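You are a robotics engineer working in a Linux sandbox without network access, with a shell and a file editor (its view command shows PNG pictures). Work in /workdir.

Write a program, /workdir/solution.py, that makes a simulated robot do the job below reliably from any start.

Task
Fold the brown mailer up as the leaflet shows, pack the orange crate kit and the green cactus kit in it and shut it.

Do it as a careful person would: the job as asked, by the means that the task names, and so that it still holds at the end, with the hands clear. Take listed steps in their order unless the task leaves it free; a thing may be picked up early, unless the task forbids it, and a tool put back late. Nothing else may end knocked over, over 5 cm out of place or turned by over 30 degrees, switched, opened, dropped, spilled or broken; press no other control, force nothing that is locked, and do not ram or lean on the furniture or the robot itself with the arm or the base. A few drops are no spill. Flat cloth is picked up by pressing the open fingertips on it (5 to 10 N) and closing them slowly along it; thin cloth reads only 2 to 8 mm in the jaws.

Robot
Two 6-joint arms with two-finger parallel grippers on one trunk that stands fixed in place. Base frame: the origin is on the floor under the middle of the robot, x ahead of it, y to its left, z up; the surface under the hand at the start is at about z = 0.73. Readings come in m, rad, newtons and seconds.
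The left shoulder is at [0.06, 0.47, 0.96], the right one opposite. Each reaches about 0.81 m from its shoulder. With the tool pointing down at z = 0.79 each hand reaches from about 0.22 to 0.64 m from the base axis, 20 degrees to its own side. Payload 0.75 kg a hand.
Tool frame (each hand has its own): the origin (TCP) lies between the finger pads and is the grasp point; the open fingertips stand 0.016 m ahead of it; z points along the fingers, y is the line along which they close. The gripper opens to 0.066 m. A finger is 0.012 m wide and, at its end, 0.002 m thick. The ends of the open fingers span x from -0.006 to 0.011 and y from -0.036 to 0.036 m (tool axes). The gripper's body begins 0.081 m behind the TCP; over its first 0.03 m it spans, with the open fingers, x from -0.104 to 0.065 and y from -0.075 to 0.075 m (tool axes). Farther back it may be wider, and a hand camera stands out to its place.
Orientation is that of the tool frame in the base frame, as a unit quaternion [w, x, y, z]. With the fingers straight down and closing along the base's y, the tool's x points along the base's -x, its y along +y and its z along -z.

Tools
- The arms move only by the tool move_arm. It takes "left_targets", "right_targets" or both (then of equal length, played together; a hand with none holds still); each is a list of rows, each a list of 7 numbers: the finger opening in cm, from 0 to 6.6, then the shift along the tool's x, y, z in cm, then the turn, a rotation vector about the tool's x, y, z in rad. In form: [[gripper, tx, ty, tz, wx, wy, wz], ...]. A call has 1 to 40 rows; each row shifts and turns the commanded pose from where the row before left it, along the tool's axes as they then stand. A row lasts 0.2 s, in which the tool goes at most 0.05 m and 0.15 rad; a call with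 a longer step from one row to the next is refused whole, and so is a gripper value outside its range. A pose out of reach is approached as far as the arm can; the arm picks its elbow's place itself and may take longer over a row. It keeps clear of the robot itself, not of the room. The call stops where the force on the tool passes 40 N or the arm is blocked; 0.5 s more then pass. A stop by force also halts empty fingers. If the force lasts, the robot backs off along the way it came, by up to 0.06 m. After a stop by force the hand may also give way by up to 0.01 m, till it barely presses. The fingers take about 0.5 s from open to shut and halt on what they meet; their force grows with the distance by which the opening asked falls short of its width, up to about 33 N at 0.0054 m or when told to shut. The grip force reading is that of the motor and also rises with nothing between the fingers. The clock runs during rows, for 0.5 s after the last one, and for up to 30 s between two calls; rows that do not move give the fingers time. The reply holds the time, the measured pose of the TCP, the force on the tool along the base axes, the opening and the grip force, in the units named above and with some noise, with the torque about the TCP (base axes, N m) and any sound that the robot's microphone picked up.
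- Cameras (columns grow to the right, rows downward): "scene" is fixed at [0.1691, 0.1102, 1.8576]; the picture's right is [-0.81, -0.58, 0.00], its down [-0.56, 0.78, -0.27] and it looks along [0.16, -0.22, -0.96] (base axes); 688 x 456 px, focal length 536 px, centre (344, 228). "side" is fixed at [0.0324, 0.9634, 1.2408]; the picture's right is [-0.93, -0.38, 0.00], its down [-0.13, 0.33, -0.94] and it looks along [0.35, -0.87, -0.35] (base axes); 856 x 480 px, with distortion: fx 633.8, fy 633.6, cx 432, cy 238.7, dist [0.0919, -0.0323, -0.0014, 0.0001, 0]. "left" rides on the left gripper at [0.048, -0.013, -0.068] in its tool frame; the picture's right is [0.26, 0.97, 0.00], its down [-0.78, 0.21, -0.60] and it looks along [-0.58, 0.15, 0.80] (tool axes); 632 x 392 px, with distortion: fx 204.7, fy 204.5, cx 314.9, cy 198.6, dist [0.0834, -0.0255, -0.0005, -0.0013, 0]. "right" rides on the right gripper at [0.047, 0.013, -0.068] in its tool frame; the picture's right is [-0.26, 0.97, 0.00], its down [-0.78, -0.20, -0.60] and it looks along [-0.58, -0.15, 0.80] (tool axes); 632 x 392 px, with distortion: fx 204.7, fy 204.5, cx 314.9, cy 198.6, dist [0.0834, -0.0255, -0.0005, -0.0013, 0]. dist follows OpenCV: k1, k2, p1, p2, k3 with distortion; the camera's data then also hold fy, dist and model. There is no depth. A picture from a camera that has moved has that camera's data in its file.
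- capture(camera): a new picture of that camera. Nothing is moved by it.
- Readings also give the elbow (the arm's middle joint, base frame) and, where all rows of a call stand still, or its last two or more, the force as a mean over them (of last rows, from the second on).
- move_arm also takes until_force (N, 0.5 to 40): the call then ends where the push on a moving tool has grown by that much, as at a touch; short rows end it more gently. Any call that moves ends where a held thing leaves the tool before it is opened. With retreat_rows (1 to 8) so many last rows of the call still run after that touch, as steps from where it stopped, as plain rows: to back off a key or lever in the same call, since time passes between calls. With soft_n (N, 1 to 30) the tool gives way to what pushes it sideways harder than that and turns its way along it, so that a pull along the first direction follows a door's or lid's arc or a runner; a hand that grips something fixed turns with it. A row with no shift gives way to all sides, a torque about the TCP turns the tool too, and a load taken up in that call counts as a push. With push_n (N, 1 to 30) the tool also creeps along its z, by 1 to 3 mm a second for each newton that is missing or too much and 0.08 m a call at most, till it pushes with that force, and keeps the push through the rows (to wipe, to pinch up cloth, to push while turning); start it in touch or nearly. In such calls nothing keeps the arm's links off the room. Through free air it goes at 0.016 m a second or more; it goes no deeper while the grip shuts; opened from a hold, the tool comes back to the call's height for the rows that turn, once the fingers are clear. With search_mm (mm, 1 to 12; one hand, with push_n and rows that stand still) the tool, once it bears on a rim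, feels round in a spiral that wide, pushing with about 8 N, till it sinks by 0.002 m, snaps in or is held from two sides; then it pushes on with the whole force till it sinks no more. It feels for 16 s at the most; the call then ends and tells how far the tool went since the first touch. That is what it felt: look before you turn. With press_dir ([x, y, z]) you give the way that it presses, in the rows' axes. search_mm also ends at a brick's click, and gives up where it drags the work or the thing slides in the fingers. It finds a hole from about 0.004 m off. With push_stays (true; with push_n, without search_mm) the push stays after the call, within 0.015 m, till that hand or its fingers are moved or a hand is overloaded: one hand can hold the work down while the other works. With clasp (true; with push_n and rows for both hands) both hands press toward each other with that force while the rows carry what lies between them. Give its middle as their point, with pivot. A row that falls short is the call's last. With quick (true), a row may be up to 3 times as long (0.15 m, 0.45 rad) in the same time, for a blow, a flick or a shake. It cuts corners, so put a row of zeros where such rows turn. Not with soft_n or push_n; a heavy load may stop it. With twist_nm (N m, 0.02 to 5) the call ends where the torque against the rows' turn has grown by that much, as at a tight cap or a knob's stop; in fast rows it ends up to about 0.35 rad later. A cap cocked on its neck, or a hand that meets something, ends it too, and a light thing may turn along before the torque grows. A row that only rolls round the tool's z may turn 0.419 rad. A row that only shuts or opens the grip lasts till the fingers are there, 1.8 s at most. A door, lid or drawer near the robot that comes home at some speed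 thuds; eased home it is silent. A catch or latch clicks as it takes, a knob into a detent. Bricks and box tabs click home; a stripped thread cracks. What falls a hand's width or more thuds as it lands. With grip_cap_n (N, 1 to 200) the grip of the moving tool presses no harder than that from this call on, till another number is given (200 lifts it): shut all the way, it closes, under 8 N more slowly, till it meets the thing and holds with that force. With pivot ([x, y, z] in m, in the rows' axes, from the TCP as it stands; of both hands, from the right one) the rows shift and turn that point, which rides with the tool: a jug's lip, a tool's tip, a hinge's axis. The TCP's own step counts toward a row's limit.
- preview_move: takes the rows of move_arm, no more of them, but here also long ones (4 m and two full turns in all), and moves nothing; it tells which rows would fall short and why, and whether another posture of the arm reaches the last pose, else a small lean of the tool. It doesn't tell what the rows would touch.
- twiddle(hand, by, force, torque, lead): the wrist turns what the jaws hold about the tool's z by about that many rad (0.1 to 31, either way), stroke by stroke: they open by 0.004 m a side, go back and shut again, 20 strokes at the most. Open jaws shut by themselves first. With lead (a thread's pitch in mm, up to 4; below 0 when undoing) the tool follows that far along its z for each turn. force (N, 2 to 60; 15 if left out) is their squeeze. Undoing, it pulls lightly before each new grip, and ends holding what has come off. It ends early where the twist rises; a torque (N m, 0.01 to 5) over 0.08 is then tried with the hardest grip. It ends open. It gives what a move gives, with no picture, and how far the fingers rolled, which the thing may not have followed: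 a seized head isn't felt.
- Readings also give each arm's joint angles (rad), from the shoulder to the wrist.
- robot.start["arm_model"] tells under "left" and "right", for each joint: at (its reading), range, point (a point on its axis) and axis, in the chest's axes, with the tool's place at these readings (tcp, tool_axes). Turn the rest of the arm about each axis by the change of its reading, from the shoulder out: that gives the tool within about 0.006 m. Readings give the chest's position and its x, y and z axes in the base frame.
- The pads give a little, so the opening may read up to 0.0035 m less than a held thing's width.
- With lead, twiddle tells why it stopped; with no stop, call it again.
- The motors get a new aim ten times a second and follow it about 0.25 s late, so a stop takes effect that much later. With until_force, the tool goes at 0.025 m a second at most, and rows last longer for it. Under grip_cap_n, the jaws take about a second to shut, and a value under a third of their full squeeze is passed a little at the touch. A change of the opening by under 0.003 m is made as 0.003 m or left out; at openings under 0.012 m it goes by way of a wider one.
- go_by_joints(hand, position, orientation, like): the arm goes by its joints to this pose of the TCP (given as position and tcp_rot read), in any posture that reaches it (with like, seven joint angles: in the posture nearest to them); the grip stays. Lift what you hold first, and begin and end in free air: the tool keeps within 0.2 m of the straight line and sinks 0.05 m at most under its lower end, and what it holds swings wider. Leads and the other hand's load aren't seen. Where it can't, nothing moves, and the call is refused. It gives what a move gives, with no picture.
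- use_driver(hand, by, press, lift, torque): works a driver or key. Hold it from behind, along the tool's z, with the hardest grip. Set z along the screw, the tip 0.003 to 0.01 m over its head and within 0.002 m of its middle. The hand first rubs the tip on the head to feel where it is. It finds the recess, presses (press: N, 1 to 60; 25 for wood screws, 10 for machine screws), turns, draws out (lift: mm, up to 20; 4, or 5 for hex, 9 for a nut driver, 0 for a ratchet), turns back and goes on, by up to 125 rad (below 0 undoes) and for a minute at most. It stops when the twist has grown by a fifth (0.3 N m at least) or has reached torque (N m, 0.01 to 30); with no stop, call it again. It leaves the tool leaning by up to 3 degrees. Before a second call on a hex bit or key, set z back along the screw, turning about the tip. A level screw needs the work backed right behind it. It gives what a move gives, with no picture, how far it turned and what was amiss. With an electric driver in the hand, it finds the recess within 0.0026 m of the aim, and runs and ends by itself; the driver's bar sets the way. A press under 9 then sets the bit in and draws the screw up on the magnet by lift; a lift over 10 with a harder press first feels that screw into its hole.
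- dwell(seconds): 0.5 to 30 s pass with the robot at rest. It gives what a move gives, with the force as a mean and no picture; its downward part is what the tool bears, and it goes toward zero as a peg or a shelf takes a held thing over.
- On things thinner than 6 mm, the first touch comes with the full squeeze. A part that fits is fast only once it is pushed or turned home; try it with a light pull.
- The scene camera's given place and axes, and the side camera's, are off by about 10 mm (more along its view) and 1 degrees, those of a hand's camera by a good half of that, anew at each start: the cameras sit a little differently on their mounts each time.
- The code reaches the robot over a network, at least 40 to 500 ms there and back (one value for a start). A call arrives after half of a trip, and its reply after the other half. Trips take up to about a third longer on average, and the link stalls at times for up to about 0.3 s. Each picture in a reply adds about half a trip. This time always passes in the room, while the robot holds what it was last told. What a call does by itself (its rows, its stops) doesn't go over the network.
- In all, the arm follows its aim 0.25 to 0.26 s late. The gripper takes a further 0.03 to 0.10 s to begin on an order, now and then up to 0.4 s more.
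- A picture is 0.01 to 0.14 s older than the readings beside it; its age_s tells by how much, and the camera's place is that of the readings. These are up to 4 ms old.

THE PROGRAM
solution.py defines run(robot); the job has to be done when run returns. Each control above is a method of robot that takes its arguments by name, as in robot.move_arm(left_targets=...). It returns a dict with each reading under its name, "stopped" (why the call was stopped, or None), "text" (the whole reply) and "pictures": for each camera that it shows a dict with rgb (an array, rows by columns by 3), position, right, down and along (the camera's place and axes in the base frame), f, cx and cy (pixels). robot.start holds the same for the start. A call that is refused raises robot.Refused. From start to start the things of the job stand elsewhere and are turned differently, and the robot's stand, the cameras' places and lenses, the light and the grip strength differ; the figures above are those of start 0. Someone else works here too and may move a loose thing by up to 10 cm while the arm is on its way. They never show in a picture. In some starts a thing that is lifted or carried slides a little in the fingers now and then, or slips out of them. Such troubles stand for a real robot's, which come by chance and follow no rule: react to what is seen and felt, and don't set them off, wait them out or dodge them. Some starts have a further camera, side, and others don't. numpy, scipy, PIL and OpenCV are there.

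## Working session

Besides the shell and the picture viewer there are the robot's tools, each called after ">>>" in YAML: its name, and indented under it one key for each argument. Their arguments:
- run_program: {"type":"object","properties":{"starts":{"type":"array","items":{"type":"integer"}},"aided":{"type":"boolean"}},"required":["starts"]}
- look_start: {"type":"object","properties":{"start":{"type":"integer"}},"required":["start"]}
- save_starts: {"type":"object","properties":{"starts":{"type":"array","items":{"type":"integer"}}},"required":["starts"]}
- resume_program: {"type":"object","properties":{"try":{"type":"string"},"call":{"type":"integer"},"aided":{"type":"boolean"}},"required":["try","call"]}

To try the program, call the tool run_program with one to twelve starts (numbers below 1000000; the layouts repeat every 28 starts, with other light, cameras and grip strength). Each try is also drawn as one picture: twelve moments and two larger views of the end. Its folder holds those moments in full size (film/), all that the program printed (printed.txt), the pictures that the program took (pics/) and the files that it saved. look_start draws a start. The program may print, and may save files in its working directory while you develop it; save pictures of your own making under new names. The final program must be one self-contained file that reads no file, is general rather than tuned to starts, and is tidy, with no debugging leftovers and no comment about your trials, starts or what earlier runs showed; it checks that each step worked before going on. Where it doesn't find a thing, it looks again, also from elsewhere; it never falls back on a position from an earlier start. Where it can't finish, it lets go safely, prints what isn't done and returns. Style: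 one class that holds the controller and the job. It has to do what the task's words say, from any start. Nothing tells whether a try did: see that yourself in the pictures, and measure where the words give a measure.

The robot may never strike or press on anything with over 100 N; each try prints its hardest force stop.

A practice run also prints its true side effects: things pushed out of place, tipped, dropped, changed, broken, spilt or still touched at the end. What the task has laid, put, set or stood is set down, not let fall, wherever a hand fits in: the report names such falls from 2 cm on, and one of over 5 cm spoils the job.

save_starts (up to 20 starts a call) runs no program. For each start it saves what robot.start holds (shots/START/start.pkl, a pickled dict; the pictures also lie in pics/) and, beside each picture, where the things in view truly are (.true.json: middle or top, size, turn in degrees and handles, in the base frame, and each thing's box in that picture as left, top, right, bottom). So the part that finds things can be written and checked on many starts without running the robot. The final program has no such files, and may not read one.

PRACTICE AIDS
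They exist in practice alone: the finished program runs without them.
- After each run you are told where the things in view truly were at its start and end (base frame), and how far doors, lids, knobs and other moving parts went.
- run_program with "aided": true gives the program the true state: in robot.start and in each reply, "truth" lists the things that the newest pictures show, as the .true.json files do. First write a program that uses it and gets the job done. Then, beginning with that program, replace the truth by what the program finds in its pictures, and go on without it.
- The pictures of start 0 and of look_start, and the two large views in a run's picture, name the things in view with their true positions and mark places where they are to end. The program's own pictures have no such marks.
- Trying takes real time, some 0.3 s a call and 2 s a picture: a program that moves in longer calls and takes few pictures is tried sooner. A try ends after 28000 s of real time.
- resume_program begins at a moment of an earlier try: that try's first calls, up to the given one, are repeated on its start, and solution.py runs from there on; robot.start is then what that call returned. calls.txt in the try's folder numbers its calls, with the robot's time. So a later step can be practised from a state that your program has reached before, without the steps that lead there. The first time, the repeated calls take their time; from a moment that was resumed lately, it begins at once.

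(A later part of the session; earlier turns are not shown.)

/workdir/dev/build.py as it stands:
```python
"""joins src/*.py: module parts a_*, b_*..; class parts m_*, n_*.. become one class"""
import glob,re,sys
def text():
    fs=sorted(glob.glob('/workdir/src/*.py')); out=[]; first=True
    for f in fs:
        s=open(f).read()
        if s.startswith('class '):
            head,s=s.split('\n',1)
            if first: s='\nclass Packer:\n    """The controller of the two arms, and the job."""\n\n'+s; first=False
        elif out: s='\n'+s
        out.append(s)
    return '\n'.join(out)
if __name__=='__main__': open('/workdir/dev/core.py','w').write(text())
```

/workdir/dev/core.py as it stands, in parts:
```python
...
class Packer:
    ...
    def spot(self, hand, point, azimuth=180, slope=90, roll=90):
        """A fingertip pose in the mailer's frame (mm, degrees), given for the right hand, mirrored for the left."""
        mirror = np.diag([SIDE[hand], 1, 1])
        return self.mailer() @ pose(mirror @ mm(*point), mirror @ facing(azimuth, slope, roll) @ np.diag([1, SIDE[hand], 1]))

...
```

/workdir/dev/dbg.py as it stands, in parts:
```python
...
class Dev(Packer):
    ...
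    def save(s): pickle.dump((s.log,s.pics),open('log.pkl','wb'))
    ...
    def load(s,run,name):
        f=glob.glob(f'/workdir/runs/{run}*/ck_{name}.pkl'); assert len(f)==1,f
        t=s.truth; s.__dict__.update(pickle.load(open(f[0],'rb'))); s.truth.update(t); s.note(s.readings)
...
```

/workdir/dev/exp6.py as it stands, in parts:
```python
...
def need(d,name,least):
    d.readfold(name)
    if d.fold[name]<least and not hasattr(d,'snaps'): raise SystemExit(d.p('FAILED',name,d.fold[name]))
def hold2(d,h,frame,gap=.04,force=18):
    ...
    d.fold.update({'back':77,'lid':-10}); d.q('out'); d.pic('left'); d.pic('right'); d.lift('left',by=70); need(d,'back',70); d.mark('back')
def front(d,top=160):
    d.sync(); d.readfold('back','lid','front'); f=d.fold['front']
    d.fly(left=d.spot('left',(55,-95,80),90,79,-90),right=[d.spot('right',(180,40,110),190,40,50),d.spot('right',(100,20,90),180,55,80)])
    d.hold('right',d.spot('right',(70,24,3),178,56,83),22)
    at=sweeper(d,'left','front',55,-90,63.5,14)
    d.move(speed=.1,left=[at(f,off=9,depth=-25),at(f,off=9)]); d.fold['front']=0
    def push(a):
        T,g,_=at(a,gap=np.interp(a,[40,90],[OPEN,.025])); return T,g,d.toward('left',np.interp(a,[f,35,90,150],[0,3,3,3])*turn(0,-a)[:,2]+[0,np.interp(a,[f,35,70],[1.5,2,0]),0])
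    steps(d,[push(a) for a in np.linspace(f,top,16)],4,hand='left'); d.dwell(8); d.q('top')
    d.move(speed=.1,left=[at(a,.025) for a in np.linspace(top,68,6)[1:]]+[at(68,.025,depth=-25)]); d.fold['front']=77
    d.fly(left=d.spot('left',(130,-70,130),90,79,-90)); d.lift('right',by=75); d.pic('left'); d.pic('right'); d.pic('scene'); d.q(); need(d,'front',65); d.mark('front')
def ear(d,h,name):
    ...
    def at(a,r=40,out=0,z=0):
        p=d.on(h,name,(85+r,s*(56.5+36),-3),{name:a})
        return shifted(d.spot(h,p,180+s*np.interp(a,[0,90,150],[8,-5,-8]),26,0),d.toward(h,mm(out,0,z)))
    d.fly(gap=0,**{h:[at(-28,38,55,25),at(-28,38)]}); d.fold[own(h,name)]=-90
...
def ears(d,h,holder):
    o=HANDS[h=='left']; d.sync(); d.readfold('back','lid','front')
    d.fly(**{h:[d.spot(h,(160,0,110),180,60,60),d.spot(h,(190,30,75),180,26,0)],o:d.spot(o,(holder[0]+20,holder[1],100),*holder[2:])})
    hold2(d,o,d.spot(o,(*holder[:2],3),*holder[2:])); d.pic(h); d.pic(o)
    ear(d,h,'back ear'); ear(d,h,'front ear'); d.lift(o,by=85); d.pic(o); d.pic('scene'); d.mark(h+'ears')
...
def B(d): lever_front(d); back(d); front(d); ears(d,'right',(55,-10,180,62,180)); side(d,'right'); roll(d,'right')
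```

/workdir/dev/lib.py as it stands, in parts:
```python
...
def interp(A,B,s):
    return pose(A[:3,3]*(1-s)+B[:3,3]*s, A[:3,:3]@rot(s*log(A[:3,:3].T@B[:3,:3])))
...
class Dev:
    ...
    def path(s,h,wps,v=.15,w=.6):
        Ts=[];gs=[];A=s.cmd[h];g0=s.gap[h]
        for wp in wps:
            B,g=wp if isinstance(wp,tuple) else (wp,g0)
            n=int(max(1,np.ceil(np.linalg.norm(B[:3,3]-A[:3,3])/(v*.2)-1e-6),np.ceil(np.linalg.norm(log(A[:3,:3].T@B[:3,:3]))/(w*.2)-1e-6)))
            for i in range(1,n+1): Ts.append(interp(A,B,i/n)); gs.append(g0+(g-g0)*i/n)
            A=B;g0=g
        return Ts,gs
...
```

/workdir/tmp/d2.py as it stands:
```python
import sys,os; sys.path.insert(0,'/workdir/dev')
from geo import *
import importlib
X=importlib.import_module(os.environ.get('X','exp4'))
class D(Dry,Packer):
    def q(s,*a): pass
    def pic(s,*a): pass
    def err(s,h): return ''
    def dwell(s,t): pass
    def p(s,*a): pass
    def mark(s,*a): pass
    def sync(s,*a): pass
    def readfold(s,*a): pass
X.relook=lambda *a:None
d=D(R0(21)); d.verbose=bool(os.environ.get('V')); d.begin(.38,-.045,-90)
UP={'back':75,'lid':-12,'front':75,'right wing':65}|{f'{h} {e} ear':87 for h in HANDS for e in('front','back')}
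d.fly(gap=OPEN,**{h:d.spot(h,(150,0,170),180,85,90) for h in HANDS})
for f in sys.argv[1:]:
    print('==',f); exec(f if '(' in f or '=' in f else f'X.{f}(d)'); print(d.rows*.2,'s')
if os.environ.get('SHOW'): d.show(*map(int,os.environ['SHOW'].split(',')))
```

```bash
cd /workdir; cat src/c_vision.py src/n_seeing.py; cat dev/exp3.py dev/exp4.py; cat dev/geo.py
```

```text
# What the pictures have to tell: each arm's joint offsets, stand and camera mount,
# the fixed cameras' mounts, and the mailer's x, y and yaw. With their spread at the start.
PART = {"left": slice(0, 18), "right": slice(18, 36), "scene": slice(36, 42), "side": slice(42, 48),
        "mailer": slice(48, 51)}
ARM_SPREAD = [12, 6, 6, 40, 35, 40, 5, 5, 3, 4, 4, 1, 3.5, 3.5, 6, 7, 8, 5]
SPREAD = np.array(2 * ARM_SPREAD + 2 * [10, 10, 20, 15, 15, 15] + [1, 1, 1]) / 1000


def given_pose(picture):
    u, _, v = np.linalg.svd(np.array([picture["right"], picture["down"], picture["along"]]).T)
    return pose(picture["position"], u @ v)


def pixels(picture, points):
    """Where points, given in the camera's frame, show in its picture."""
    depth = np.maximum(points[..., 2], 1e-4)
    x, y = points[..., 0] / depth, points[..., 1] / depth
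    if "dist" in picture:
        k1, k2, p1, p2, k3 = picture["dist"]
        r = np.minimum(x * x + y * y, 3.6)
        scale = 1 + r * (k1 + r * (k2 + r * k3))
        x, y = x * scale + 2 * p1 * x * y + p2 * (r + 2 * x * x), y * scale + p1 * (r + 2 * y * y) + 2 * p2 * x * y
    return np.stack([picture["cx"] - 0.5 + picture["f"] * x,
                     picture["cy"] - 0.5 + picture.get("fy", picture["f"]) * y], -1)


def sample(image, at):
    return cv2.remap(image, at.astype(np.float32), None, cv2.INTER_LINEAR, borderValue=0)


def features(rgb):
    """Pinkness, log brightness, and whether a pixel has the colour of card or wood."""
    red, green, blue = cv2.split(np.log(blur(rgb.astype(np.float32), 0.7) + 4))
    pink = red - green - 0.42 * (green - blue)
    warm = blur(red - blue, 1.5)
    brown = ((warm > 0.13) & (warm < 0.8) & (np.abs(blur(pink, 1.5)) < 0.12)).astype(np.uint8)
    square = np.ones((5, 5), np.uint8)
    brown = cv2.erode(cv2.morphologyEx(brown, cv2.MORPH_CLOSE, square), square)
    return np.dstack([pink, green, brown.astype(np.float32)])


def band(image, valid, sigma):
    """Detail of about this size, from the valid cells only."""
    fine, coarse = (blur(image * valid, s) / (blur(valid, s) + 1e-3) for s in (sigma, 3.5 * sigma))
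    return fine - coarse


def search_blank(picture, seen, camera, yaws, centre, reach):
    """Best match of the flat blank on the table within reach of a place: its score, x, y and yaw."""
    step, half = 2 * CELL, 100
    span = np.arange(-half - int(reach / step), half + int(reach / step) + 1) * step
    table = np.dstack(np.meshgrid(centre[0] + span, centre[1] + span, TABLE + CARD))
    points = apply(inv(camera), table)
    top = sample(seen, pixels(picture, points))
    valid = ((top[..., 2] > 0.99) & (points[..., 2] > 0.02)).astype(np.float32)
    layers = []
    for channel, sigma, floor in ((0, 1.5, 0.003), (1, 1.0, 0.01)):
        detail = band(top[..., channel], valid, sigma) * valid
        layers.append(detail / np.sqrt(blur(detail ** 2, 8) / (blur(valid, 8) + 1e-3) + floor ** 2))
    models = [band(t, np.ones_like(t), s) for t, s in zip(TEMPLATE, (3, 2))]
    models[1] = np.clip(models[1], -0.04, 0.04)
    local = np.dstack(np.meshgrid(*2 * [np.arange(-half, half + 1) * step]))
    best = (-np.inf,)
    for yaw in yaws:
        cells = ((local @ rot([0, 0, yaw])[:2, :2] - GRID[0, 0, :2]) / CELL).astype(np.float32)
        score = 0
        for layer, model in zip(layers, models):
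            turned = sample(model, cells)
            score = score + cv2.matchTemplate(layer, turned / norm(turned), cv2.TM_CCORR)
        _, peak, _, (column, row) = cv2.minMaxLoc(score)
        best = max(best, (peak, centre[0] + span[column + half], centre[1] + span[row + half], yaw))
    return best


def fit_blank(picture, seen, start, spread, usable, scales):
    """Aligns the template with a picture, from the blank's pose `start` in the camera's frame.

    Returns the small move (in the blank's frame) that fits best, how well the picture tells it,
    and how alike the two then are.
    """
    prior, move = inv(spread), np.zeros(6)
    for sigma in scales:
        blank = start @ nudge(move)
        points = apply(blank, GRID)
        top = sample(seen, pixels(picture, points))
        valid = ((top[..., 2] > 0.99) & (points[..., 2] > 0.02) & usable).astype(np.float32)
        eye = inv(blank)[:3, 3]
        rays = GRID - eye
        distance = norm(rays, axis=-1)
        coarseness = distance / picture["f"] * np.sqrt(distance / max(eye[2], 0.01)) / CELL
        weight = valid * blur(valid, sigma) ** 2 / (1 + (coarseness / sigma) ** 2)
        information, pull, likeness = np.zeros((6, 6)), np.zeros(6), 0
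        for channel, least_gain, least_slope in ((0, 0.012, 0.016), (1, 0.5, 0.0016)):
            found, model = band(top[..., channel], valid, sigma), band(TEMPLATE[channel], valid, sigma)
            dy, dx = np.gradient(model, CELL)
            edge = (weight > 0.02) & (np.hypot(dx, dy) > least_slope / sigma / CELL)
            if edge.sum() < 50:
                continue
            w, found, model, ray = weight[edge], found[edge], model[edge], rays[edge]
            gain = max(w @ (found * model) / (w @ model ** 2), least_gain)
            likeness += w @ (found * model) / np.sqrt((w @ model ** 2) * (w @ found ** 2)) / 2
            slope = gain * np.c_[dx[edge], dy[edge], -(dx[edge] * ray[:, 0] + dy[edge] * ray[:, 1]) / ray[:, 2]]
            jacobian = np.c_[slope, np.cross(GRID[edge], slope)]
            miss = found - gain * model
            noise = 2.25 * (w @ miss ** 2) / w.sum()
            w = w / (noise + miss ** 2) / (8 * sigma ** 2)
            information += jacobian.T @ (jacobian * w[:, None])
            pull -= jacobian.T @ (w * miss)
        move += np.linalg.solve(information + prior, pull - prior @ move)
    return move, information, likeness


TIP_CORNERS = np.array([[x, y * OPEN / 2, 0] for y in (-1, 1) for x in (-0.0048, 0.0048)])


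def find_tip_corners(picture, bright, tips):
    """Pixels of the open fingertips' corners; `tips` is their expected pose in the camera's frame."""
    found, zoom, half = [], 4, 45
    for corner in TIP_CORNERS:
        at = pixels(picture, apply(tips, corner * [0, 1, 1] + mm((0, 0, 0), (1, 0, 0), (0, 0, 1))))
        span = np.arange(-half * zoom, half * zoom) / zoom
        window = np.dstack(np.meshgrid(at[0, 0] + span, at[0, 1] + span)).astype(np.float32)
        patch = sample(bright, window)
        dark = (patch < np.mean(np.percentile(patch, [8, 75]))).astype(np.uint8)
        _, labels, sizes, _ = cv2.connectedComponentsWithStats(dark)
        finger = window[labels == 1 + np.argmax(sizes[1:, cv2.CC_STAT_AREA])]
        across, along = ((finger - at[0]) @ inv(at[1:] - at[0])).T
        found.append(finger[np.argmax(along + 0.6 * np.sign(corner[0]) * across)])
    return np.array(found)
class Seeing:
    def capture(self, camera):
        """A picture, with what is needed to place its camera."""
        picture = dict(self.robot.capture(camera=camera)["pictures"][camera], camera=camera)
        picture["given"] = given_pose(picture)
        if camera in HANDS:
            picture["joints"] = self.joints[camera]
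            picture["given"] = inv(self.read_tcp(camera) @ pose(FINGERTIP)) @ picture["given"]
        picture["seen"] = features(picture["rgb"])
        return picture

    def camera_pose(self, picture, state=None):
        state = self.state if state is None else state
        camera = picture["camera"]
        if camera in HANDS:
            return self.tip(camera, picture["joints"], state) @ nudge(state[PART[camera]][12:]) @ picture["given"]
        return picture["given"] @ nudge(state[PART[camera]])

    def mailer(self, state=None):
        x, y, yaw = (self.state if state is None else state)[PART["mailer"]]
        return pose([x, y, TABLE], rot([0, 0, yaw]))

    def derivative(self, function, *parts):
        base = function(self.state)
        jacobian = np.zeros((len(base), len(self.state)))
        for part in parts:
            for i in range(PART[part].start, PART[part].stop):
                jacobian[:, i] = (function(self.state + 1e-5 * np.eye(len(self.state))[i]) - base) / 1e-5
        return jacobian

    def correct(self, jacobian, miss, noise):
        """A Kalman step."""
        gain = self.spread @ jacobian.T @ inv(jacobian @ self.spread @ jacobian.T + noise)
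        self.state = self.state + gain @ miss
        self.spread = self.spread - gain @ jacobian @ self.spread
        self.spread = (self.spread + self.spread.T) / 2

    def doubt(self, shift, degrees):
        """The mailer may have moved by about so much."""
        part = PART["mailer"]
        self.spread[part, part] += np.diag([shift, shift, rad(degrees)]) ** 2

    def find_blank(self, picture, anywhere):
        """Searches a picture for the flat blank and, if it shows, takes it to be there."""
        x, y, yaw = self.state[PART["mailer"]]
        if anywhere:
            yaws, centre, reach = rad(np.arange(-180, 180, 3)), (0.4, -0.05), 0.4
        else:
            yaws, centre, reach = yaw + rad(np.arange(-9, 10, 1.5)), (x, y), 0.07
        return search_blank(picture, picture["seen"], self.camera_pose(picture), yaws, centre, reach)

    def measure_flat(self, picture, guess=None):
        """Learns from the panels that lie flat in a picture. Returns how well they matched."""
        def blank(state):
            return inv(self.camera_pose(picture, state)) @ self.mailer(state)

        def deviation(state):
            change = inv(expected) @ blank(state)
            return np.r_[change[:3, 3], rotvec(change[:3, :3])]

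        expected = blank(self.state)
        jacobian = self.derivative(deviation, picture["camera"], "mailer")
        floor = np.diag(mm(0.4, 0.4, 0.4, 1.5, 1.5, 1.5) ** 2)
        spread = jacobian @ self.spread @ jacobian.T + floor
        start = np.zeros(6)
        if guess is not None:
            start = deviation(np.r_[self.state[:-3], guess])
        seen, usable = self.flat_only(picture, expected)
        rough = np.sqrt(spread[0, 0] + spread[1, 1]) > 0.003
        scales = (6, 6, 4, 4, 3, 3, 2, 2, 1.4, 1, 1) if rough else (3, 2, 2, 1.4, 1, 1)
        move, information, likeness = fit_blank(picture, seen, expected @ nudge(start), spread, usable, scales)
        if likeness > 0.3:
            noise = inv(information + 1e-3 * inv(spread))
            change = nudge(start) @ nudge(move)
            miss = np.r_[change[:3, 3], rotvec(change[:3, :3])] + noise @ inv(spread) @ move
            self.correct(jacobian, miss, noise + floor)
        return likeness

    def flat_only(self, picture, blank):
        """The picture without the raised panels, and the part of the template that still holds."""
        frames = panel_frames(self.fold)
        raised = [name for name, frame in frames.items() if not np.allclose(frame, np.eye(4))]
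        seen = picture["seen"].copy()
        hidden = np.zeros(seen.shape[:2], np.uint8)
        for name in raised:
            outline = corners(name)
            outline = np.vstack([np.linspace(a, b, 6) for a, b in zip(outline, np.roll(outline, -1, 0))])
            at = pixels(picture, apply(blank @ frames[name], outline))
            cv2.fillPoly(hidden, [np.clip(at, -3000, 3000).astype(np.int32)], 1)
        margin = 15 if picture["camera"] in HANDS else 7
        seen[..., 2] *= 1 - cv2.dilate(hidden, np.ones((margin, margin), np.uint8))
        return seen, cv2.dilate(painted([PANELS[name][3] for name in raised]), np.ones((7, 7))) == 0

    def measure_fingers(self, pictures):
        """Learns the camera's mount from where the open fingertips show in its pictures."""
        picture, hand = pictures[0], pictures[0]["camera"]

        def tips(state):
            return inv(nudge(state[PART[hand]][12:]) @ picture["given"])

        def expected(state):
            return pixels(picture, apply(tips(state), TIP_CORNERS)).ravel()

        bright = np.max([p["rgb"][..., 0] for p in pictures], 0).astype(np.float32)
        miss = find_tip_corners(picture, bright, tips(self.state)).ravel() - expected(self.state)
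        jacobian, noise = self.derivative(expected, hand), 0.8 ** 2 * np.eye(8)
        if miss @ inv(jacobian @ self.spread @ jacobian.T + noise) @ miss < 60:
            self.correct(jacobian, miss, noise)
        return miss
from core import *
from exp1 import calibrate,relook,VIEWS
from exp2 import steps,pinch_wing
def start(d,x=.338,y=-.035):
    d.fly(left=d.spot('left',(100,0,100)),right=d.spot('right',(170,0,100)))
    d.hold('left',d.spot('left',(20,45,3),185,68,80)); d.q('held')
    d.drag('left',np.r_[x-d.state[-3],y-d.state[-2],0]); d.q('dragged'); d.lift('left',by=25)
def lift_lid(d,top=98):
    d.hold('left',d.spot('left',(40,170,3),150,55,60))
    d.fly(gap=OPEN,right=d.spot('right',(135,120,70),180,79,90)); relook(d,'right'); d.sync(True)
    d.pry('right','left',d.swinger('right','wing',183,90),55.5,80); d.q('released'); d.fold['right wing']=36
    wk=pinch_wing(d,6)
    d.lift('left',by=30); d.hold('left',d.spot('left',(45,-15,3),175,50,0))
    def at(a):
        p=d.on('right','wing',(76.5+22,180,1.5),{'back':a,'wing':90}); return d.spot('right',p,90,84-.62*a,0),0
    steps(d,[at(a) for a in np.linspace(0,top,11)[1:]],5); steps(d,[at(a) for a in np.linspace(top,42,6)[1:]],5)
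    d.move(right=(at(42)[0],.03),rest=2); d.q('opened'); d.fold.update({'back':42,'right wing':52})
    d.move(right=[(at(42)[0]@pose(mm(0,0,-60)),.05)]); d.q('left it'); d.pic('right')
    d.drag('left',np.r_[.38-d.state[-3],-.05-d.state[-2],0]); d.q('dragged'); d.sync(); d.lift('left',by=40); d.mark('lid')
def pry_front(d):
    d.fly(gap=OPEN,left=[d.spot('left',(130,-40,100),180,85,0),d.spot('left',(130,-70,90),90,79,-90)],right=[d.spot('right',(130,30,170),180,80,100),d.spot('right',(60,0,90),190,60,180)])
    d.hold('right',d.spot('right',(4,8,3),186,52,183))
    d.fly(gap=OPEN,left=d.spot('left',(55,-90,60),90,79,-90)); d.sync(); d.pic('left')
    d.pry('left','right',d.swinger('left','front',42,-90),63.5,80); d.q('released'); d.fold['front']=36; d.pic('left')
    d.fly(left=d.spot('left',(100,-90,90),90,79,-90)); d.lift('right',by=50); d.mark('pried')
PUSH=np.array([(42,104,189,14,24),(60,90,196,16,22),(80,72,201,22,24),(100,60,202,23,24),(120,55,205,28,24),(140,52,206,33,27),(170,50,207,39,28)],float)
def back(d,top=168):
    d.sync(); d.readfold('back'); b=d.fold['back']
    def at(a,x=48,off=3):
        r,az,sl,roll=[np.interp(a,PUSH[:,0],c) for c in PUSH.T[1:]]
        push=np.interp(a,[b,90,115,130],[0,2,2.5,5])
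        return d.spot('right',d.on('right','back',(x,56.5+r,-off),{'back':a,'lid':0}),az,sl,roll),0,push*d.toward('right',turn(0,a)[:,2])
    d.fly(gap=0,right=[d.spot('right',(120,0,120),190,60,120),d.spot('right',(170,80,110),190,30,40),at(b-10,160)[0]])
    d.fly(gap=0,left=d.spot('left',(30,-35,80),90,65,-90)); d.hold('left',d.spot('left',(0,-30,3),90,58,-90),18); d.pic('left'); d.pic('right')
    d.move(speed=.1,right=[at(b-10)[0]]); d.q('in'); f=dict(d.fold); d.fold.update(back=0)
    A=np.arange(b,top+1,9); steps(d,[at(a) for a in A],3); d.dwell(2); d.q('top '+d.err('left')); d.pic('scene')
< truncated lines 275-301 >
...); back(d); front(d); ears(d)
from core import *
from exp2 import steps
def both(d,hand,holder,keys,n,tag='',brace=.8,**k):
    frame,gap,force=d.goal[holder]; force=force*[0,0,1]
    for i in range(0,len(keys),n):
        K=keys[i:i+n]; ok=d.move(**{hand:K,holder:[(frame,gap,force-brace*x[2]*[1,1,0]) for x in K]},**k); d.q(f'{tag} {d.err(hand)} {d.err(holder)}')
        if not ok: return False
    return True
def swing(d,hand,holder,name,place,roll,reach,top,table,n=4,squeeze=9):
    """table: angle, radius, slope, gap"""
    table=np.array(table,float)
    def at(a,push=None):
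        r,sl,g=[np.interp(a,table[:,0],c) for c in table.T[1:]]
        return d.swinger(hand,name,place,roll,sl)(r,a,0,np.interp(a,[35,65],[squeeze,0]) if push is None else push,g/1000)
    key=d.swinger(hand,name,place,roll)
    d.fly(gap=OPEN,**{hand:key(reach+6,0,25)[0]})
    d.move(speed=.04,**{hand:[key(reach+6,0,-2.5),key(reach+1,0,-2.5)]})
    both(d,hand,holder,[key(reach,0,-2,p) for p in np.linspace(0,squeeze,4)[1:]],3,'press')
    both(d,hand,holder,[at(a) for a in np.linspace(5,top,int(top/6))],n,'swing')
    return at
def front(d):
    d.fly(gap=OPEN,left=[d.spot('left',(130,-40,100),180,85,0),d.spot('left',(130,-70,90),90,79,-90)],right=[d.spot('right',(130,30,170),180,80,100),d.spot('right',(60,0,90),190,60,180)])
    d.hold('right',d.spot('right',(4,8,3),186,52,183))
    d.fly(gap=OPEN,left=d.spot('left',(55,-90,60),90,79,-90)); d.sync(); d.pic('left'); d.pic('side')
    at=swing(d,'left','right','front',42,-90,63.5,84,[(35,63.5,79,66),(65,52,79,50)],n=2); d.pic('side')
    d.move(speed=.1,left=[at(a,0) for a in (70,55)]+[shifted(at(55,0)[0],d.toward('left',mm(0,-20,20)))]); d.q('released')
def side(d,h,holder=(38,-10,180,77,180)):
    o=HANDS[h=='left']; d.sync()
    d.fly(gap=OPEN,**{h:d.spot(h,(190,0,110),180,79,90),o:d.spot(o,(holder[0]+15,holder[1],100),*holder[2:])})
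    d.hold(o,d.spot(o,(*holder[:2],3),*holder[2:])); d.pic(h)
    at=swing(d,h,o,'inner',0,90,62,152,[(35,62,79,66),(65,50,79,55),(100,45,75,34),(150,45,65,24)],n=6); d.dwell(3); d.q('top')
    d.move(speed=.12,**{h:[at(a,0) for a in (130,110,90,70)]}); d.fly(gap=OPEN,**{h:d.spot(h,(150,0,75),180,79,90)}); d.q('L'); d.fold[own(h,'inner')]=82; d.pic(h)
    at=swing(d,h,o,'outer',0,90,71.5,88,[(35,71.5,79,66),(65,60,79,66),(88,60,65,66)],n=5); d.dwell(6); d.q('top'); d.pic(h)
    d.move(speed=.12,**{h:[at(a,0) for a in (70,55,40)]}); d.q('down')
    d.fly(**{h:[d.spot(h,(135,0,110),180,70,90)]}); d.q('clear'); d.fold[own(h,'outer')]=50; d.pic(h); d.mark(h+'L')
def roll(d,h):
    def at(a,r,sl,g): return d.swinger(h,'outer',0,90,sl,np.interp(sl,[55,80],[0,-15]))(r,a,0,0,g/1000)
    d.fly(gap=.032,**{h:[d.spot(h,(180,0,100),180,50,90),at(45,95,45,32)[0]]})
    d.fold[own(h,'outer')]=0
    steps(d,[at(47,60,45,32),at(60,58,48,34),at(75,55,52,36),at(89,52,58,38),at(90,45,70,36),at(90,40,85,32),at(90,35,90,20),at(90,30,90,12)],1,hand=h,tag='roll',rest=1); d.pic(h)
    T=at(90,30,90,10)[0]
    d.move(rest=3,**{h:(T,.0)}); d.q(f"squeezed {d.readings[h+'_finger_gap']} "+d.err(h))
    for f in (8,16): d.move(rest=2,**{h:(T,0,[0,0,-f])}); d.q(f'down {f} '+d.err(h))
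    d.move(**{h:T}); d.move(rest=2,**{h:(T,.03)}); d.q('opened'); d.fly(**{h:shifted(T,mm(0,0,80))}); d.q('up'); d.pic(h); d.pic('scene'); d.mark(h+'done')
def front2(d,holder,place=42,squeeze=9,force=16,n=1,gap=0):
    d.sync(); d.p('---',holder,place,squeeze,force)
    d.fly(gap=OPEN,left=d.spot('left',(55,-90,60),90,79,-90))
    d.hold('right',d.spot('right',(*holder[:2],3),*holder[2:]),force)
    key=d.swinger('left','front',place,-90); r=63.5
    d.fly(gap=OPEN,left=key(r+6,0,25)[0])
    d.move(speed=.04,left=[key(r+6,0,-2.5),key(r+1,0,-2.5)])
    both(d,'left','right',[key(r,0,-2,p) for p in np.linspace(0,squeeze,4)[1:]],3,'press')
    for i,a in enumerate((3,6,9,12,16,20,26,32)):
        ok=both(d,'left','right',[key(r,a,0,squeeze)],1,f'a{a}')
        if a in(9,20): d.pic('side')
        if not ok: break
    d.readfold('front'); done=d.fold['front']>15; d.fold['front']=0
    if not done: d.move(left=[key(r+12,5,10)]); d.lift('left','right',by=40)
    return done
def lever(d,h,name,place,roll,reach,top=24,grip=11,down=24):
    _,point,axis,_=PANELS[own('right',name)]; out=np.array([-axis[1],axis[0],0]); crease=np.r_[point+place*np.abs(axis),3]
    az=np.degrees(np.arctan2(-out[1],-out[0]))
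    key=lambda r,z,sl:d.swinger(h,name,place,roll,sl)(r,0,z)[0]
    F=[0,0,-down]; G=lambda:f"g{d.readings[h+'_finger_gap']*1000:.1f} f{d.readings[h+'_grasp_force']} "+d.err(h)
    d.fly(gap=OPEN,**{h:key(reach+9,20,81)}); d.move(speed=.04,**{h:[key(reach+9,-2.5,81),key(reach-3,-2.5,81)]}); d.q('edge '+G())
    pad=d.tip(h); across=pad[:3,1]*np.sign(pad[:3,1]@d.toward(h,out)); o=pad[:3,3]+across*.033; o[2]=TABLE
    def at(a):
        R=d.spot(h,(0,0,0),az,87.4+a,roll)[:3,:3]; ac=R[:,1]*np.sign(R[:,1]@d.toward(h,out))
        return pose(o-ac*.033 if a<0 else o-d.toward(h,out)*.066+[0,0,.003]+ac*.033,R)
    d.move(**{h:[(at(-5),OPEN,np.multiply(F,.5)),(at(-2),OPEN,F),(at(0),OPEN,F)]}); d.q('down '+G())
    d.move(rest=4,grip=6,**{h:(at(0),.054,F)}); d.q("squeezed "+G())
    d.move(**{h:(at(2),.054,F)}); d.q("2 "+G()); d.move(rest=1,grip=grip,**{h:(at(3),.054,F)}); d.q("3 "+G())
    for A in((5,7),(9,12),(15,18),(21,top)):
        d.move(**{h:[(at(a),.054,F) for a in A]}); d.q(f"a{A[-1]} "+G())
    d.pic('side')
    d.move(**{h:[(at(a),.054,F) for a in (18,12)]}); d.move(grip=200,rest=2,**{h:[(at(10),OPEN,F)]}); d.q('opened')
    d.move(speed=.1,**{h:[at(10),shifted(at(5),d.toward(h,out*.01)+[0,0,.025])]}); d.q('left it')
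"""dry run: kinematics and clearances of the job's paths, no simulator"""
import pickle,os
from core import *
import core
from scipy.spatial import cKDTree
np.set_printoptions(precision=1,suppress=True,linewidth=190)
def boxpts(x,y,z,step=8):
    g=[np.linspace(a,b,max(2,int((b-a)/step)+1)) for a,b in(x,y,z)]
    P=np.stack(np.meshgrid(*g),-1).reshape(-1,3)
    return P[np.any([np.isin(P[:,i],(g[i][0],g[i][-1])) for i in range(3)],0)]
def parts(hand,gap):
    out={}
    for s,n in((1,'f+'),(-1,'f-')):
        P=[]
        for d in np.r_[0:30:2,30:98:5]:
            w=4.8+min(d,75)*.31; t=2+min(d,75)*.39
            for u in np.linspace(-1,1,5):
                P+= [(u*w,s*gap*500,-d),(u*max(4.8,w*.45),s*(gap*500+t),-d)]
        out[n]=np.array(P)
    out['rail']=boxpts((-23,17),(-75,75),(-131,-97))
    out['d405']=np.vstack([boxpts((-110,-62),(-22,22),(-166,-100)),boxpts((-62,-20),(-15,15),(-150,-125))])
    out['cam']=boxpts((34,60),np.array((-12,12))+13*SIDE[hand],(-104,-80))
    out['body']=boxpts((-25,25),(-30,30),(-230,-131),12)
    return {k:v/1000 for k,v in out.items()}
def panel_pts(name,step=.003):
    o=np.array(PANELS[name][3],np.float32)/1000; lo,hi=o.min(0),o.max(0)
    G=np.stack(np.meshgrid(*[np.linspace(a,b,int((b-a)/step)+2) for a,b in zip(lo,hi)]),-1).reshape(-1,2)
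    G=G[[cv2.pointPolygonTest(o*1000,tuple(map(float,g*1000)),True)>-.1 for g in G]]
    return np.c_[G,np.full(len(G),.0015)]
PP={n:panel_pts(n) for n in PANELS}; TREES={n:cKDTree(p) for n,p in PP.items()}
def clear(hand,T,gap,M,fold,lim=8,skip=()):
    res={}; F=panel_frames(fold)
    for k,P in parts(hand,gap).items():
        W=apply(T,P)
        if k[0]!='f':
            z=(W[:,2].min()-TABLE)*1000
            if z<lim: res[k,'table']=z
        d=np.hypot(np.maximum(W[:,0]-.18,0),np.maximum(W[:,2]-.835,0)).min()*1000
        if d<lim+5: res[k,'plate']=d
        for n in PANELS:
            if n in skip or (k[0]=='f' and np.allclose(F[n],np.eye(4))): continue
            d=TREES[n].query(apply(inv(M@F[n]),W),distance_upper_bound=.03)[0].min()*1000-1.5
            if d<(lim if k[0]!='f' else lim/2): res[k,n]=d
    return res
def hands_apart(A,B):
    a,b=[np.vstack([apply(T,p) for p in parts(h,g).values()]) for h,(T,g) in zip(HANDS,(A,B))]
    return cKDTree(a).query(b)[0].min()*1000
def draw(items,M,fold,views=((-90,35),(0,10),(-90,90)),size=520,scale=1000,centre=(0,.02,.08)):
    ims=[]; F=panel_frames(fold)
    for az,el in views:
        e=np.array([np.cos(rad(az))*np.cos(rad(el)),np.sin(rad(az))*np.cos(rad(el)),np.sin(rad(el))]); r=np.array([-np.sin(rad(az)),np.cos(rad(az)),0]); u=np.cross(e,r)
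        px=lambda P:np.round(np.c_[(P-centre)@r,-(P-centre)@u]*scale+size/2).astype(np.int32)
        im=np.full((size,size,3),255,np.uint8)
        for n in PANELS: cv2.polylines(im,[px(apply(F[n],corners(n,.0015)))],True,(30,90,160),1,cv2.LINE_AA)
        for h,T,g in items:
            for k,P in parts(h,g).items(): cv2.polylines(im,[cv2.convexHull(px(apply(inv(M)@T,P)))],True,(200,0,0) if h=='left' else (0,130,0),1,cv2.LINE_AA)
        ims.append(im)
    return np.hstack(ims)
class R0:
    class Refused(Exception): pass
    def __init__(s,n): s.start=pickle.load(open(f'/workdir/shots/{n%28}/start.pkl','rb'))
class Dry:
    """mixin: replaces motion and sight"""
    verbose=True
    def begin(s,x,y,yaw): s.state[-3:]=x,y,rad(yaw); s.rows=0; s.n=0; s.cmd={}; s.snaps=[]
    def p(s,*a): print(*a)
    def move(s,speed=.2,spin=.65,rest=0,free=False,**paths):
        import traceback
        extra={k:paths.pop(k) for k in list(paths) if k not in HANDS}
        rows={h:s.sampled(h,p if isinstance(p,list) else [p],speed,spin) for h,p in paths.items()}
        N=max(map(len,rows.values())); s.rows+=N+rest+3; s.n+=1; worst={}; msg=[]; hh=ca=1e3; lo={h:np.full(6,9.) for h in rows}; hi={h:-lo[h] for h in rows}; jump=0
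        for i in range(N):
            for h,r in rows.items():
                s.goal[h]=T,g,f=r[min(i,len(r)-1)]; q=inverse(inv(s.shoulder[h])@T,s.joints[h]); jump=max(jump,np.abs(q-s.joints[h]).max()); s.joints[h]=s.planned[h]=q
                lo[h]=np.minimum(lo[h],q); hi[h]=np.maximum(hi[h],q)
                s.cmd[h]=s.shoulder[h]@forward(q+GIVE*(forward(q)[1].T@f))[0],g
                for k,d in clear(h,T,g,s.mailer(),s.fold).items(): worst[(h[0],)+k]=min(d,worst.get((h[0],)+k,99))
            hh=min(hh,hands_apart(*[s.goal[h][:2] for h in HANDS]))
            if hh<70 and len(s.cmd)==2: ca=min(ca,hands_apart(*[s.cmd[h] for h in HANDS]))
        for h in rows:
            if lo[h][2]<.55: msg.append(f'{h} REACH q3={lo[h][2]:.2f}')
            if lo[h][4]<.26 and hi[h][4]>-.26: msg.append(f'{h} SING q5={lo[h][4]:.2f}..{hi[h][4]:.2f}')
            if hi[h][1]>1.14: msg.append(f'{h} Q2LIM {hi[h][1]:.2f}')
            if hi[h][4]>2.1 or lo[h][4]<-1.75: msg.append(f'{h} Q5LIM')
            for j in(3,5):
                if max(hi[h][j],-lo[h][j])>2.9: msg.append(f'{h} Q{j+1}LIM {lo[h][j]:.2f}..{hi[h][j]:.2f}')
        if jump>.45: msg.append(f'JUMP {jump:.2f}')
        if hh<20 or ca<12: msg.append(f'HANDS {hh:.0f} cmd {ca:.0f}')
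        st=[f'{f.name}:{f.lineno}' for f in traceback.extract_stack()[:-1] if f.name not in('<module>','run')][-2:]
        c=' '.join(f"{a}.{b}/{''.join(w[0] for w in n.split()) if ' ' in n else n}={d:.0f}" for (a,b,n),d in worst.items())
        if s.verbose or msg or c: print(s.n,'>'.join(st),''.join(h[0] for h in rows),N,*msg,c)
        s.snaps.append(([(h,*s.goal[h][:2]) for h in HANDS],s.mailer(),dict(s.fold)))
        return True
    def tip(s,hand,joints=None,state=None): return s.shoulder[hand]@forward(s.joints[hand] if joints is None else joints)[0]
    def show(s,*ns,**k): cv2.imwrite('/workdir/tmp/a.png',np.vstack([draw(*s.snaps[n-1],**k) for n in ns]))
def cloud(hand,T,gap,every=3): return np.vstack([apply(T,p[::every]) for p in parts(hand,gap).values()])
def card(M,fold,raised=True):
    F=panel_frames(fold); P=[apply(M@F[n],PP[n][::2]) for n in PANELS if not np.allclose(F[n],np.eye(4))]
    return np.vstack(P) if P else np.zeros((0,3))
def kin_margin(d,h,T):
    q=inverse(inv(d.shoulder[h])@T,np.array([0,0,1.5,0,1.,0]))
    return min((q[2]-.55)*100,(1.15-q[1])*200,(abs(q[4])-.26)*100,(2.1-q[4])*100,(2.9-abs(q[5]))*100,(2.9-abs(q[3]))*100)
def search_holder(d,h,others,folds,ranges,n=1500,gap=0,top=5,z=3):
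    """others: (pose,gap) of the other hand; folds: fold dicts; ranges: x,y,az,slope,roll"""
    o='left' if h=='right' else 'right'; M=d.mailer()
    TH=cKDTree(np.vstack([cloud(o,k[0],k[1]) for k in others])); C=np.vstack([card(M,f) for f in folds]+[np.full((1,3),9.)]); TC=cKDTree(C)
    PS=parts(h,gap); P=np.vstack([p[::3] for p in PS.values()]); B=np.vstack([p[::3] for k,p in PS.items() if k[0]!='f'])
    def score(v):
        T=d.spot(h,(v[0],v[1],z),*v[2:]); k=kin_margin(d,h,T)
        if k<0: return (k,k,0,0,0)
        W=apply(T,P); b=apply(T,B)
        s=(k+15,TH.query(W,distance_upper_bound=.06)[0].min()*1000-8,TC.query(W,distance_upper_bound=.06)[0].min()*1000,min((b[:,2].min()-TABLE)*1000,np.hypot(np.maximum(W[:,0]-.18,0),np.maximum(W[:,2]-.835,0)).min()*1000))
        return (min(s),*s)
    R=np.array(ranges,float); rng=np.random.default_rng(0); V=rng.uniform(R[:,0],R[:,1],(n//2,5)); S=[score(v) for v in V]
    for it in range(10):
        best=np.argsort([-s[0] for s in S])[:12]; N=np.clip(V[rng.choice(best,n//20)]+rng.normal(0,1,(n//20,5))*(R[:,1]-R[:,0])*.06,R[:,0],R[:,1])
        V=np.vstack([V,N]); S+=[score(v) for v in N]
    shown=[]
    for i in np.argsort([-s[0] for s in S]):
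        if all(np.abs((V[i]-u)/(R[:,1]-R[:,0]+1e-6)).max()>.25 for u in shown):
            shown.append(V[i]); print(np.round(V[i]),'min,kin+15,hand-8,card,table',np.round(S[i]))
            if len(shown)>=top: break
def best_orientation(d,h,point,fold,ranges,other=None,touch=(),n=500,gap=0,near=None):
    """orientation with most clearance; fingers may touch the panels in `touch`"""
    M=d.mailer(); F=panel_frames(fold); PS=parts(h,gap)
    def tree(names): return cKDTree(np.vstack([apply(M@F[k],PP[k]) for k in names if not np.allclose(F[k],np.eye(4))]+[np.full((1,3),9.)]))
    TA=tree(PANELS); TF=tree([k for k in PANELS if k not in touch]); TH=cKDTree(cloud(*other)) if other else None
    B=np.vstack([p[::2] for k,p in PS.items() if k[0]!='f']); Fi=np.vstack([p[::2] for k,p in PS.items() if k[0]=='f'])
    def score(v):
        T=d.spot(h,point,*v); k=kin_margin(d,h,T); b=apply(T,B); f=apply(T,Fi)
        s=(k+12,TA.query(b,distance_upper_bound=.05)[0].min()*1000,TF.query(f,distance_upper_bound=.05)[0].min()*1000+12,(b[:,2].min()-TABLE)*1000,TH.query(b,distance_upper_bound=.06)[0].min()*1000-8 if TH else 99)
        return (min(min(s),25)-(0 if near is None else .08*norm(v-near)),*s)
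    R=np.array(ranges,float); rng=np.random.default_rng(0); V=rng.uniform(R[:,0],R[:,1],(n//2,3)); S=[score(v) for v in V]
    for it in range(8):
        best=np.argsort([-s[0] for s in S])[:6]; N=np.clip(V[rng.choice(best,n//16)]+rng.normal(0,1,(n//16,3))*(R[:,1]-R[:,0])*.04,R[:,0],R[:,1])
        V=np.vstack([V,N]); S+=[score(v) for v in N]
    i=np.argmax([s[0] for s in S]); print(np.round(point),np.round(V[i]),'kin+12,body,finger+12,table,hand-8',np.round(S[i][1:])); return V[i]
```

```bash
cd /workdir; python3 - <<'E'
import re
s=open('dev/exp6.py').read()
s=s.replace("""    if d.fold[name]<least and not hasattr(d,'snaps'): raise SystemExit(d.p('FAILED',name,d.fold[name]))""","""    if not hasattr(d,'snaps') and d.fold.get(name,0)<least: d.p('FAILED',name,d.fold.get(name)); raise RuntimeError(name)""")
s=s.replace("180+s*np.interp(a,[0,90,150],[8,-5,-8]),26,0)","180+s*np.interp(a,[0,90,150],[8,-5,-8]),26,25)").replace("d.spot(h,(190,30,75),180,26,0)","d.spot(h,(190,30,75),180,26,25)").replace("def front(d,top=160)","def front(d,top=155)")
open('dev/exp6.py','w').write(s)
E
X=exp6 python3 tmp/d2.py "d.fold={'back':35,'right wing':52}" B | tmp/F; ls runs/025_start77 runs/025_start49; sed -n 1,200p dev/exp3.py | sed -n 30,63p | cut -c1-250 | head -5; cat dev/tile.py
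```

```text
== d.fold={'back':35,'right wing':52}
== B
4 lever_front:16>lever:27 r 6 r.rail/plate=12
16 back:23>fly:577 r 16 r.cam/table=8
20 B:78>back:25 r 6 right Q2LIM 1.20 r.cam/table=8 r.f+/lid=3 r.f+/rw=3
21 back:26>steps:8 r 20 right Q2LIM 1.16 r.f-/rw=1
26 hold:581>fly:577 r 2 r.rail/rw=6
27 front:32>hold:582 r 6 r.rail/rw=7
32 front:37>steps:8 l 4 HANDS 10 cmd 30 
33 B:78>front:38 l 7 HANDS 17 cmd 36 
35 front:39>lift:586 r 6 r.rail/rw=6 r.f+/rw=2 r.f-/rw=2 r.d405/rw=5
41 ear:46>steps:8 r 6 r.d405/rw=1
42 ears:52>ear:47 r 8 r.d405/rw=7
61 side:62>swing:17 r 5 r.f-/ri=2
62 swing:18>both:6 rl 3 r.f-/ri=1
63 swing:19>both:6 rl 15 r.f-/ri=-1 r.d405/rw=-1 r.d405/lid=4 r.d405/tuck=7
64 B:78>side:63 r 4 r.d405/rw=-1 r.d405/lid=5 r.d405/tuck=8
67 roll:73>steps:8 r 3 r.f-/ri=-1
68 roll:73>steps:8 r 2 r.f-/ri=0
69 roll:73>steps:8 r 2 r.d405/rw=-0
70 roll:73>steps:8 r 2 r.d405/rw=1
71 roll:73>steps:8 r 1 r.d405/rw=2
72 roll:73>steps:8 r 1 r.d405/rw=2
73 roll:73>steps:8 r 1 r.d405/rw=2
74 roll:73>steps:8 r 1 r.d405/rw=1
75 roll:73>steps:8 r 2 HANDS 16 cmd 46 r.d405/rw=-0
76 B:78>roll:75 r 1 HANDS 17 cmd 46 r.d405/rw=-0
77 B:78>roll:76 r 2 HANDS 17 cmd 40 r.d405/rw=-0
78 B:78>roll:76 r 2 HANDS 17 cmd 38 r.d405/rw=-0
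runs/025_start49:
calls.txt
ck_back.pkl
ck_cal.pkl
ck_ears.pkl
ck_ears1.pkl
ck_front.pkl
ck_lid.pkl
ck_pried.pkl
ck_rightL.pkl
ck_rightdone.pkl
ck_rightsqueezed.pkl
film
film.png
log.pkl
log.txt
p_00_scene.png
p_01_left.png
p_02_right.png
p_03_left.png
p_04_right.png
p_05_left.png
p_06_right.png
p_07_left.png
p_08_right.png
p_09_left.png
p_10_right.png
p_11_left.png
p_12_right.png
p_13_right.png
p_14_right.png
p_15_right.png
p_16_right.png
p_17_left.png
p_18_right.png
p_19_left.png
p_20_right.png
p_21_left.png
p_22_right.png
p_23_scene.png
p_24_right.png
p_25_left.png
p_26_right.png
p_27_left.png
p_28_left.png
p_29_right.png
p_30_left.png
p_31_right.png
p_32_scene.png
p_33_right.png
p_34_right.png
p_35_right.png
p_36_right.png
p_37_right.png
p_38_right.png
p_39_scene.png
pics
printed.txt
solution.py

runs/025_start77:
calls.txt
ck_back.pkl
ck_cal.pkl
ck_ears.pkl
ck_ears1.pkl
ck_front.pkl
ck_lid.pkl
ck_pried.pkl
ck_rightL.pkl
ck_rightdone.pkl
ck_rightsqueezed.pkl
film
film.png
log.pkl
log.txt
p_00_scene.png
p_01_left.png
p_02_right.png
p_03_left.png
p_04_right.png
p_05_left.png
p_06_right.png
p_07_left.png
p_08_right.png
p_09_left.png
p_10_right.png
p_11_left.png
p_12_right.png
p_13_right.png
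p_14_right.png
p_15_right.png
p_16_right.png
p_17_left.png
p_18_right.png
p_19_left.png
p_20_right.png
p_21_left.png
p_22_right.png
p_23_scene.png
p_24_right.png
p_25_left.png
p_26_right.png
p_27_left.png
p_28_left.png
p_29_right.png
p_30_left.png
p_31_right.png
p_32_scene.png
p_33_right.png
p_34_right.png
p_35_right.png
p_36_right.png
p_37_right.png
p_38_right.png
p_39_scene.png
pics
printed.txt
solution.py
        r,az,sl,roll=[np.interp(a,PUSH[:,0],c) for c in PUSH.T[1:]]
        push=np.interp(a,[b,90,115,130],[0,2,2.5,5])
        return d.spot('right',d.on('right','back',(x,56.5+r,-off),{'back':a,'lid':0}),az,sl,roll),0,push*d.toward('right',turn(0,a)[:,2])
    d.fly(gap=0,right=[d.spot('right',(120,0,120),190,60,120),d.spot('right',(170,80,110),190,30,40),at(b-10,160)[0]])
    d.fly(gap=0,left=d.spot('left',(30,-35,80),90,65,-90)); d.hold('left',d.spot('left',(0,-30,3),90,58,-90),18); d.pic('left'); d.pic('right')
import cv2,numpy as np,sys,glob,os
def tile(files,cols,out='/workdir/tmp/a.png',w=632,crop=None):
    ims=[]
    for f in files:
        im=cv2.imread(f) if isinstance(f,str) else f
        if crop is not None: im=im[crop[1]:crop[3],crop[0]:crop[2]]
        im=cv2.resize(im,(w,int(im.shape[0]*w/im.shape[1])),interpolation=cv2.INTER_AREA if w<im.shape[1] else cv2.INTER_CUBIC)
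        if isinstance(f,str): cv2.putText(im,os.path.basename(f)[2:-4],(4,14),0,.5,(0,255,255),1)
        ims.append(im)
    H=max(i.shape[0] for i in ims); ims=[np.pad(i,((0,H-i.shape[0]),(0,0),(0,0))) for i in ims]
    while len(ims)%cols: ims.append(ims[0]*0)
    cv2.imwrite(out,np.vstack([np.hstack(ims[i:i+cols]) for i in range(0,len(ims),cols)]))
def lastrun(): return sorted(glob.glob('/workdir/runs/*'),key=lambda s:int(os.path.basename(s).split('_')[0]))[-1]
if __name__=='__main__':
    # tile.py run pattern[,pattern] cols width [crop]
    r=lastrun() if sys.argv[1]=='-' else glob.glob(f'/workdir/runs/{int(sys.argv[1]):03d}_*')[0]
    fs=[f for p in sys.argv[2].split(',') for f in sorted(glob.glob(f'{r}/p_{p}.png'),key=os.path.getmtime)]
    tile(fs,int(sys.argv[3]),w=int(sys.argv[4]),crop=list(map(int,sys.argv[5].split(','))) if len(sys.argv)>5 else None)
```

View /workdir/start0/pics/000_scene.png

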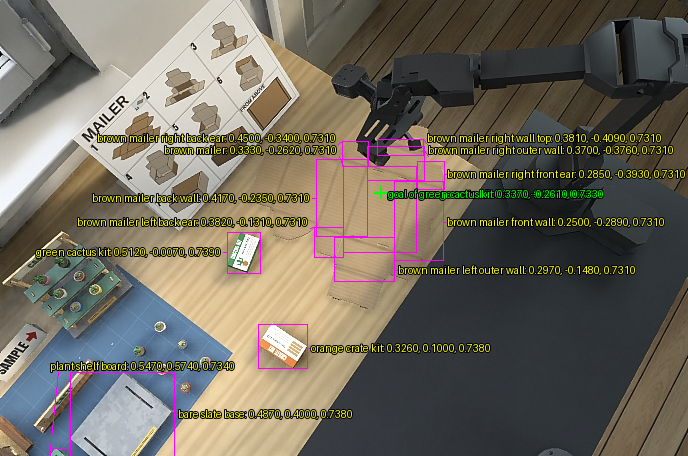

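```bash
cd /workdir; cat > solution.py <<'E'
import sys; sys.path.insert(0,'/workdir/dev')
from dbg import *
import exp6 as X
def run(robot):
    d=Dev(robot)
    try: d.load('025_start49','lid'); d.ncall=52; X.B(d)
    except RuntimeError: pass
    finally: d.save()
E
grep CHECK runs/025_start49/log.txt; python3 dev/build.py
```

```text
CHECKPOINT cal call 25 clock 25.5
CHECKPOINT lid call 52 clock 83.7
CHECKPOINT pried call 69 clock 116.3
CHECKPOINT back call 83 clock 163.9
CHECKPOINT front call 98 clock 208.4
CHECKPOINT ears1 call 122 clock 255.2
CHECKPOINT ears call 147 clock 300.7
CHECKPOINT rightL call 173 clock 363.0
CHECKPOINT rightsqueezed call 187 clock 388.6
CHECKPOINT rightdone call 192 clock 392.6
```

>>> resume_program:
  try: "025_start49"
  call: 52
  aided: true

```text
start 49: the program ran to its end; ended at 116 s after 17 calls; force stops 0; side effects: none; picture: runs/026_start49/film.png
truly, at the start (base frame, m): brown mailer middle [0.297, -0.045, 0.731], turned -93.0 degrees; orange crate kit middle [0.491, 0.193, 0.738], turned -96.0 degrees; brown mailer inside top [0.301, -0.046, 0.733], turned -93.0 degrees; green cactus kit middle [0.346, 0.296, 0.739], turned -103.0 degrees; pink-potted cactus middle [0.43, 0.365, 0.753], turned -81.0 degrees; blue-potted cactus middle [0.49, 0.365, 0.745], turned -63.0 degrees; yellow-potted cactus middle [0.49, 0.425, 0.747], turned -72.0 degrees; red-potted cactus middle [0.43, 0.425, 0.745], turned -90.0 degrees; white-potted cactus middle [0.55, 0.365, 0.749], turned -45.0 degrees; black-potted cactus middle [0.55, 0.425, 0.753], turned -54.0 degrees; bare slate base middle [0.487, 0.55, 0.738], turned -90.0 degrees; brown mailer front wall middle [0.209, -0.04, 0.731], turned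 to 0.0 degrees (shut 90.0, open 0.0); brown mailer right outer wall middle [0.29, -0.165, 0.731], turned to -0.0 degrees (shut 90.0, open 0.0); brown mailer back wall middle [0.385, -0.051, 0.731], turned to -0.0 degrees (shut 90.0, open 0.0); brown mailer right front ear middle [0.204, -0.15, 0.731], turned to -0.0 degrees (shut 90.0, open 0.0); brown mailer right wall top middle [0.288, -0.2, 0.731], turned to 0.0 degrees (shut 90.0, open 0.0)
truly, at the end (base frame, m): brown mailer middle [0.395, -0.041, 0.731], turned -92.0 degrees; orange crate kit middle [0.491, 0.193, 0.738], turned -96.0 degrees; brown mailer inside top [0.399, -0.041, 0.733], turned -92.0 degrees; green cactus kit middle [0.346, 0.296, 0.739], turned -103.0 degrees; brown mailer right front ear middle [0.304, -0.147, 0.734], turned to 0.2 degrees (shut 90.0, open 0.0); brown mailer left wall top middle [0.402, 0.114, 0.732], turned to -0.0 degrees (shut 90.0, open 0.0); brown mailer left inner wall middle [0.403, 0.148, 0.732], turned to -0.1 degrees (shut 90.0, open 0.0); brown mailer left outer wall middle [0.4, 0.079, 0.732], turned to 0.3 degrees (shut 90.0, open 0.0); brown mailer right outer wall middle [0.39, -0.161, 0.732], turned to 0.7 degrees (shut 90.0, open 0.0); brown mailer right wall top middle [0.389, -0.195, 0.732], turned to -0.1 degrees (shut 90.0, open 0.0); brown mailer left front ear middle [0.314, 0.073, 0.735], turned to 0.9 degrees (shut 90.0, open 0.0); brown mailer front wall middle [0.308, -0.037, 0.734], turned to 5.5 degrees (shut 90.0, open 0.0); brown mailer right inner wall middle [0.387, -0.23, 0.732], turned to -0.2 degrees (shut 90.0, open 0.0); brown mailer left back ear middle [0.482, 0.066, 0.748], turned to 0.1 degrees (shut 90.0, open 0.0); brown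 mailer right back ear middle [0.472, -0.154, 0.748], turned to 0.1 degrees (shut 90.0, open 0.0); brown mailer left lid wing middle [0.556, 0.053, 0.795], turned to 0.3 degrees (shut 90.0, open 0.0)
truly, parts that move: brown mailer front wall turns from 90 (shut) to 0 (open) degrees: 0 at the start, 0 to 26.3 on the way, 5.5 at the end; brown mailer right outer wall turns from 90 (shut) to 0 (open) degrees: -0 at the start, -0 to 0.8 on the way, 0.7 at the end; brown mailer back wall turns from 90 (shut) to 0 (open) degrees: -0 at the start, -0.1 to 77.2 on the way, 33 at the end; brown mailer right front ear turns from 90 (shut) to 0 (open) degrees: -0 at the start, -0 to 0.2 on the way, 0.2 at the end; brown mailer right wall top turns from 90 (shut) to 0 (open) degrees: 0 at the start, -0.2 to 0 on the way, -0.1 at the end; brown mailer left outer wall turns from 90 (shut) to 0 (open) degrees: -0 at the start, -0 to 0.8 on the way, 0.3 at the end; brown mailer left wall top turns from 90 (shut) to 0 (open) degrees: 0 at the start, 0 to 0 on the way, -0 at the end; brown mailer right inner wall turns from 90 (shut) to 0 (open) degrees: 0 at the start, -0.2 to 0 on the way, -0.2 at the end
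```

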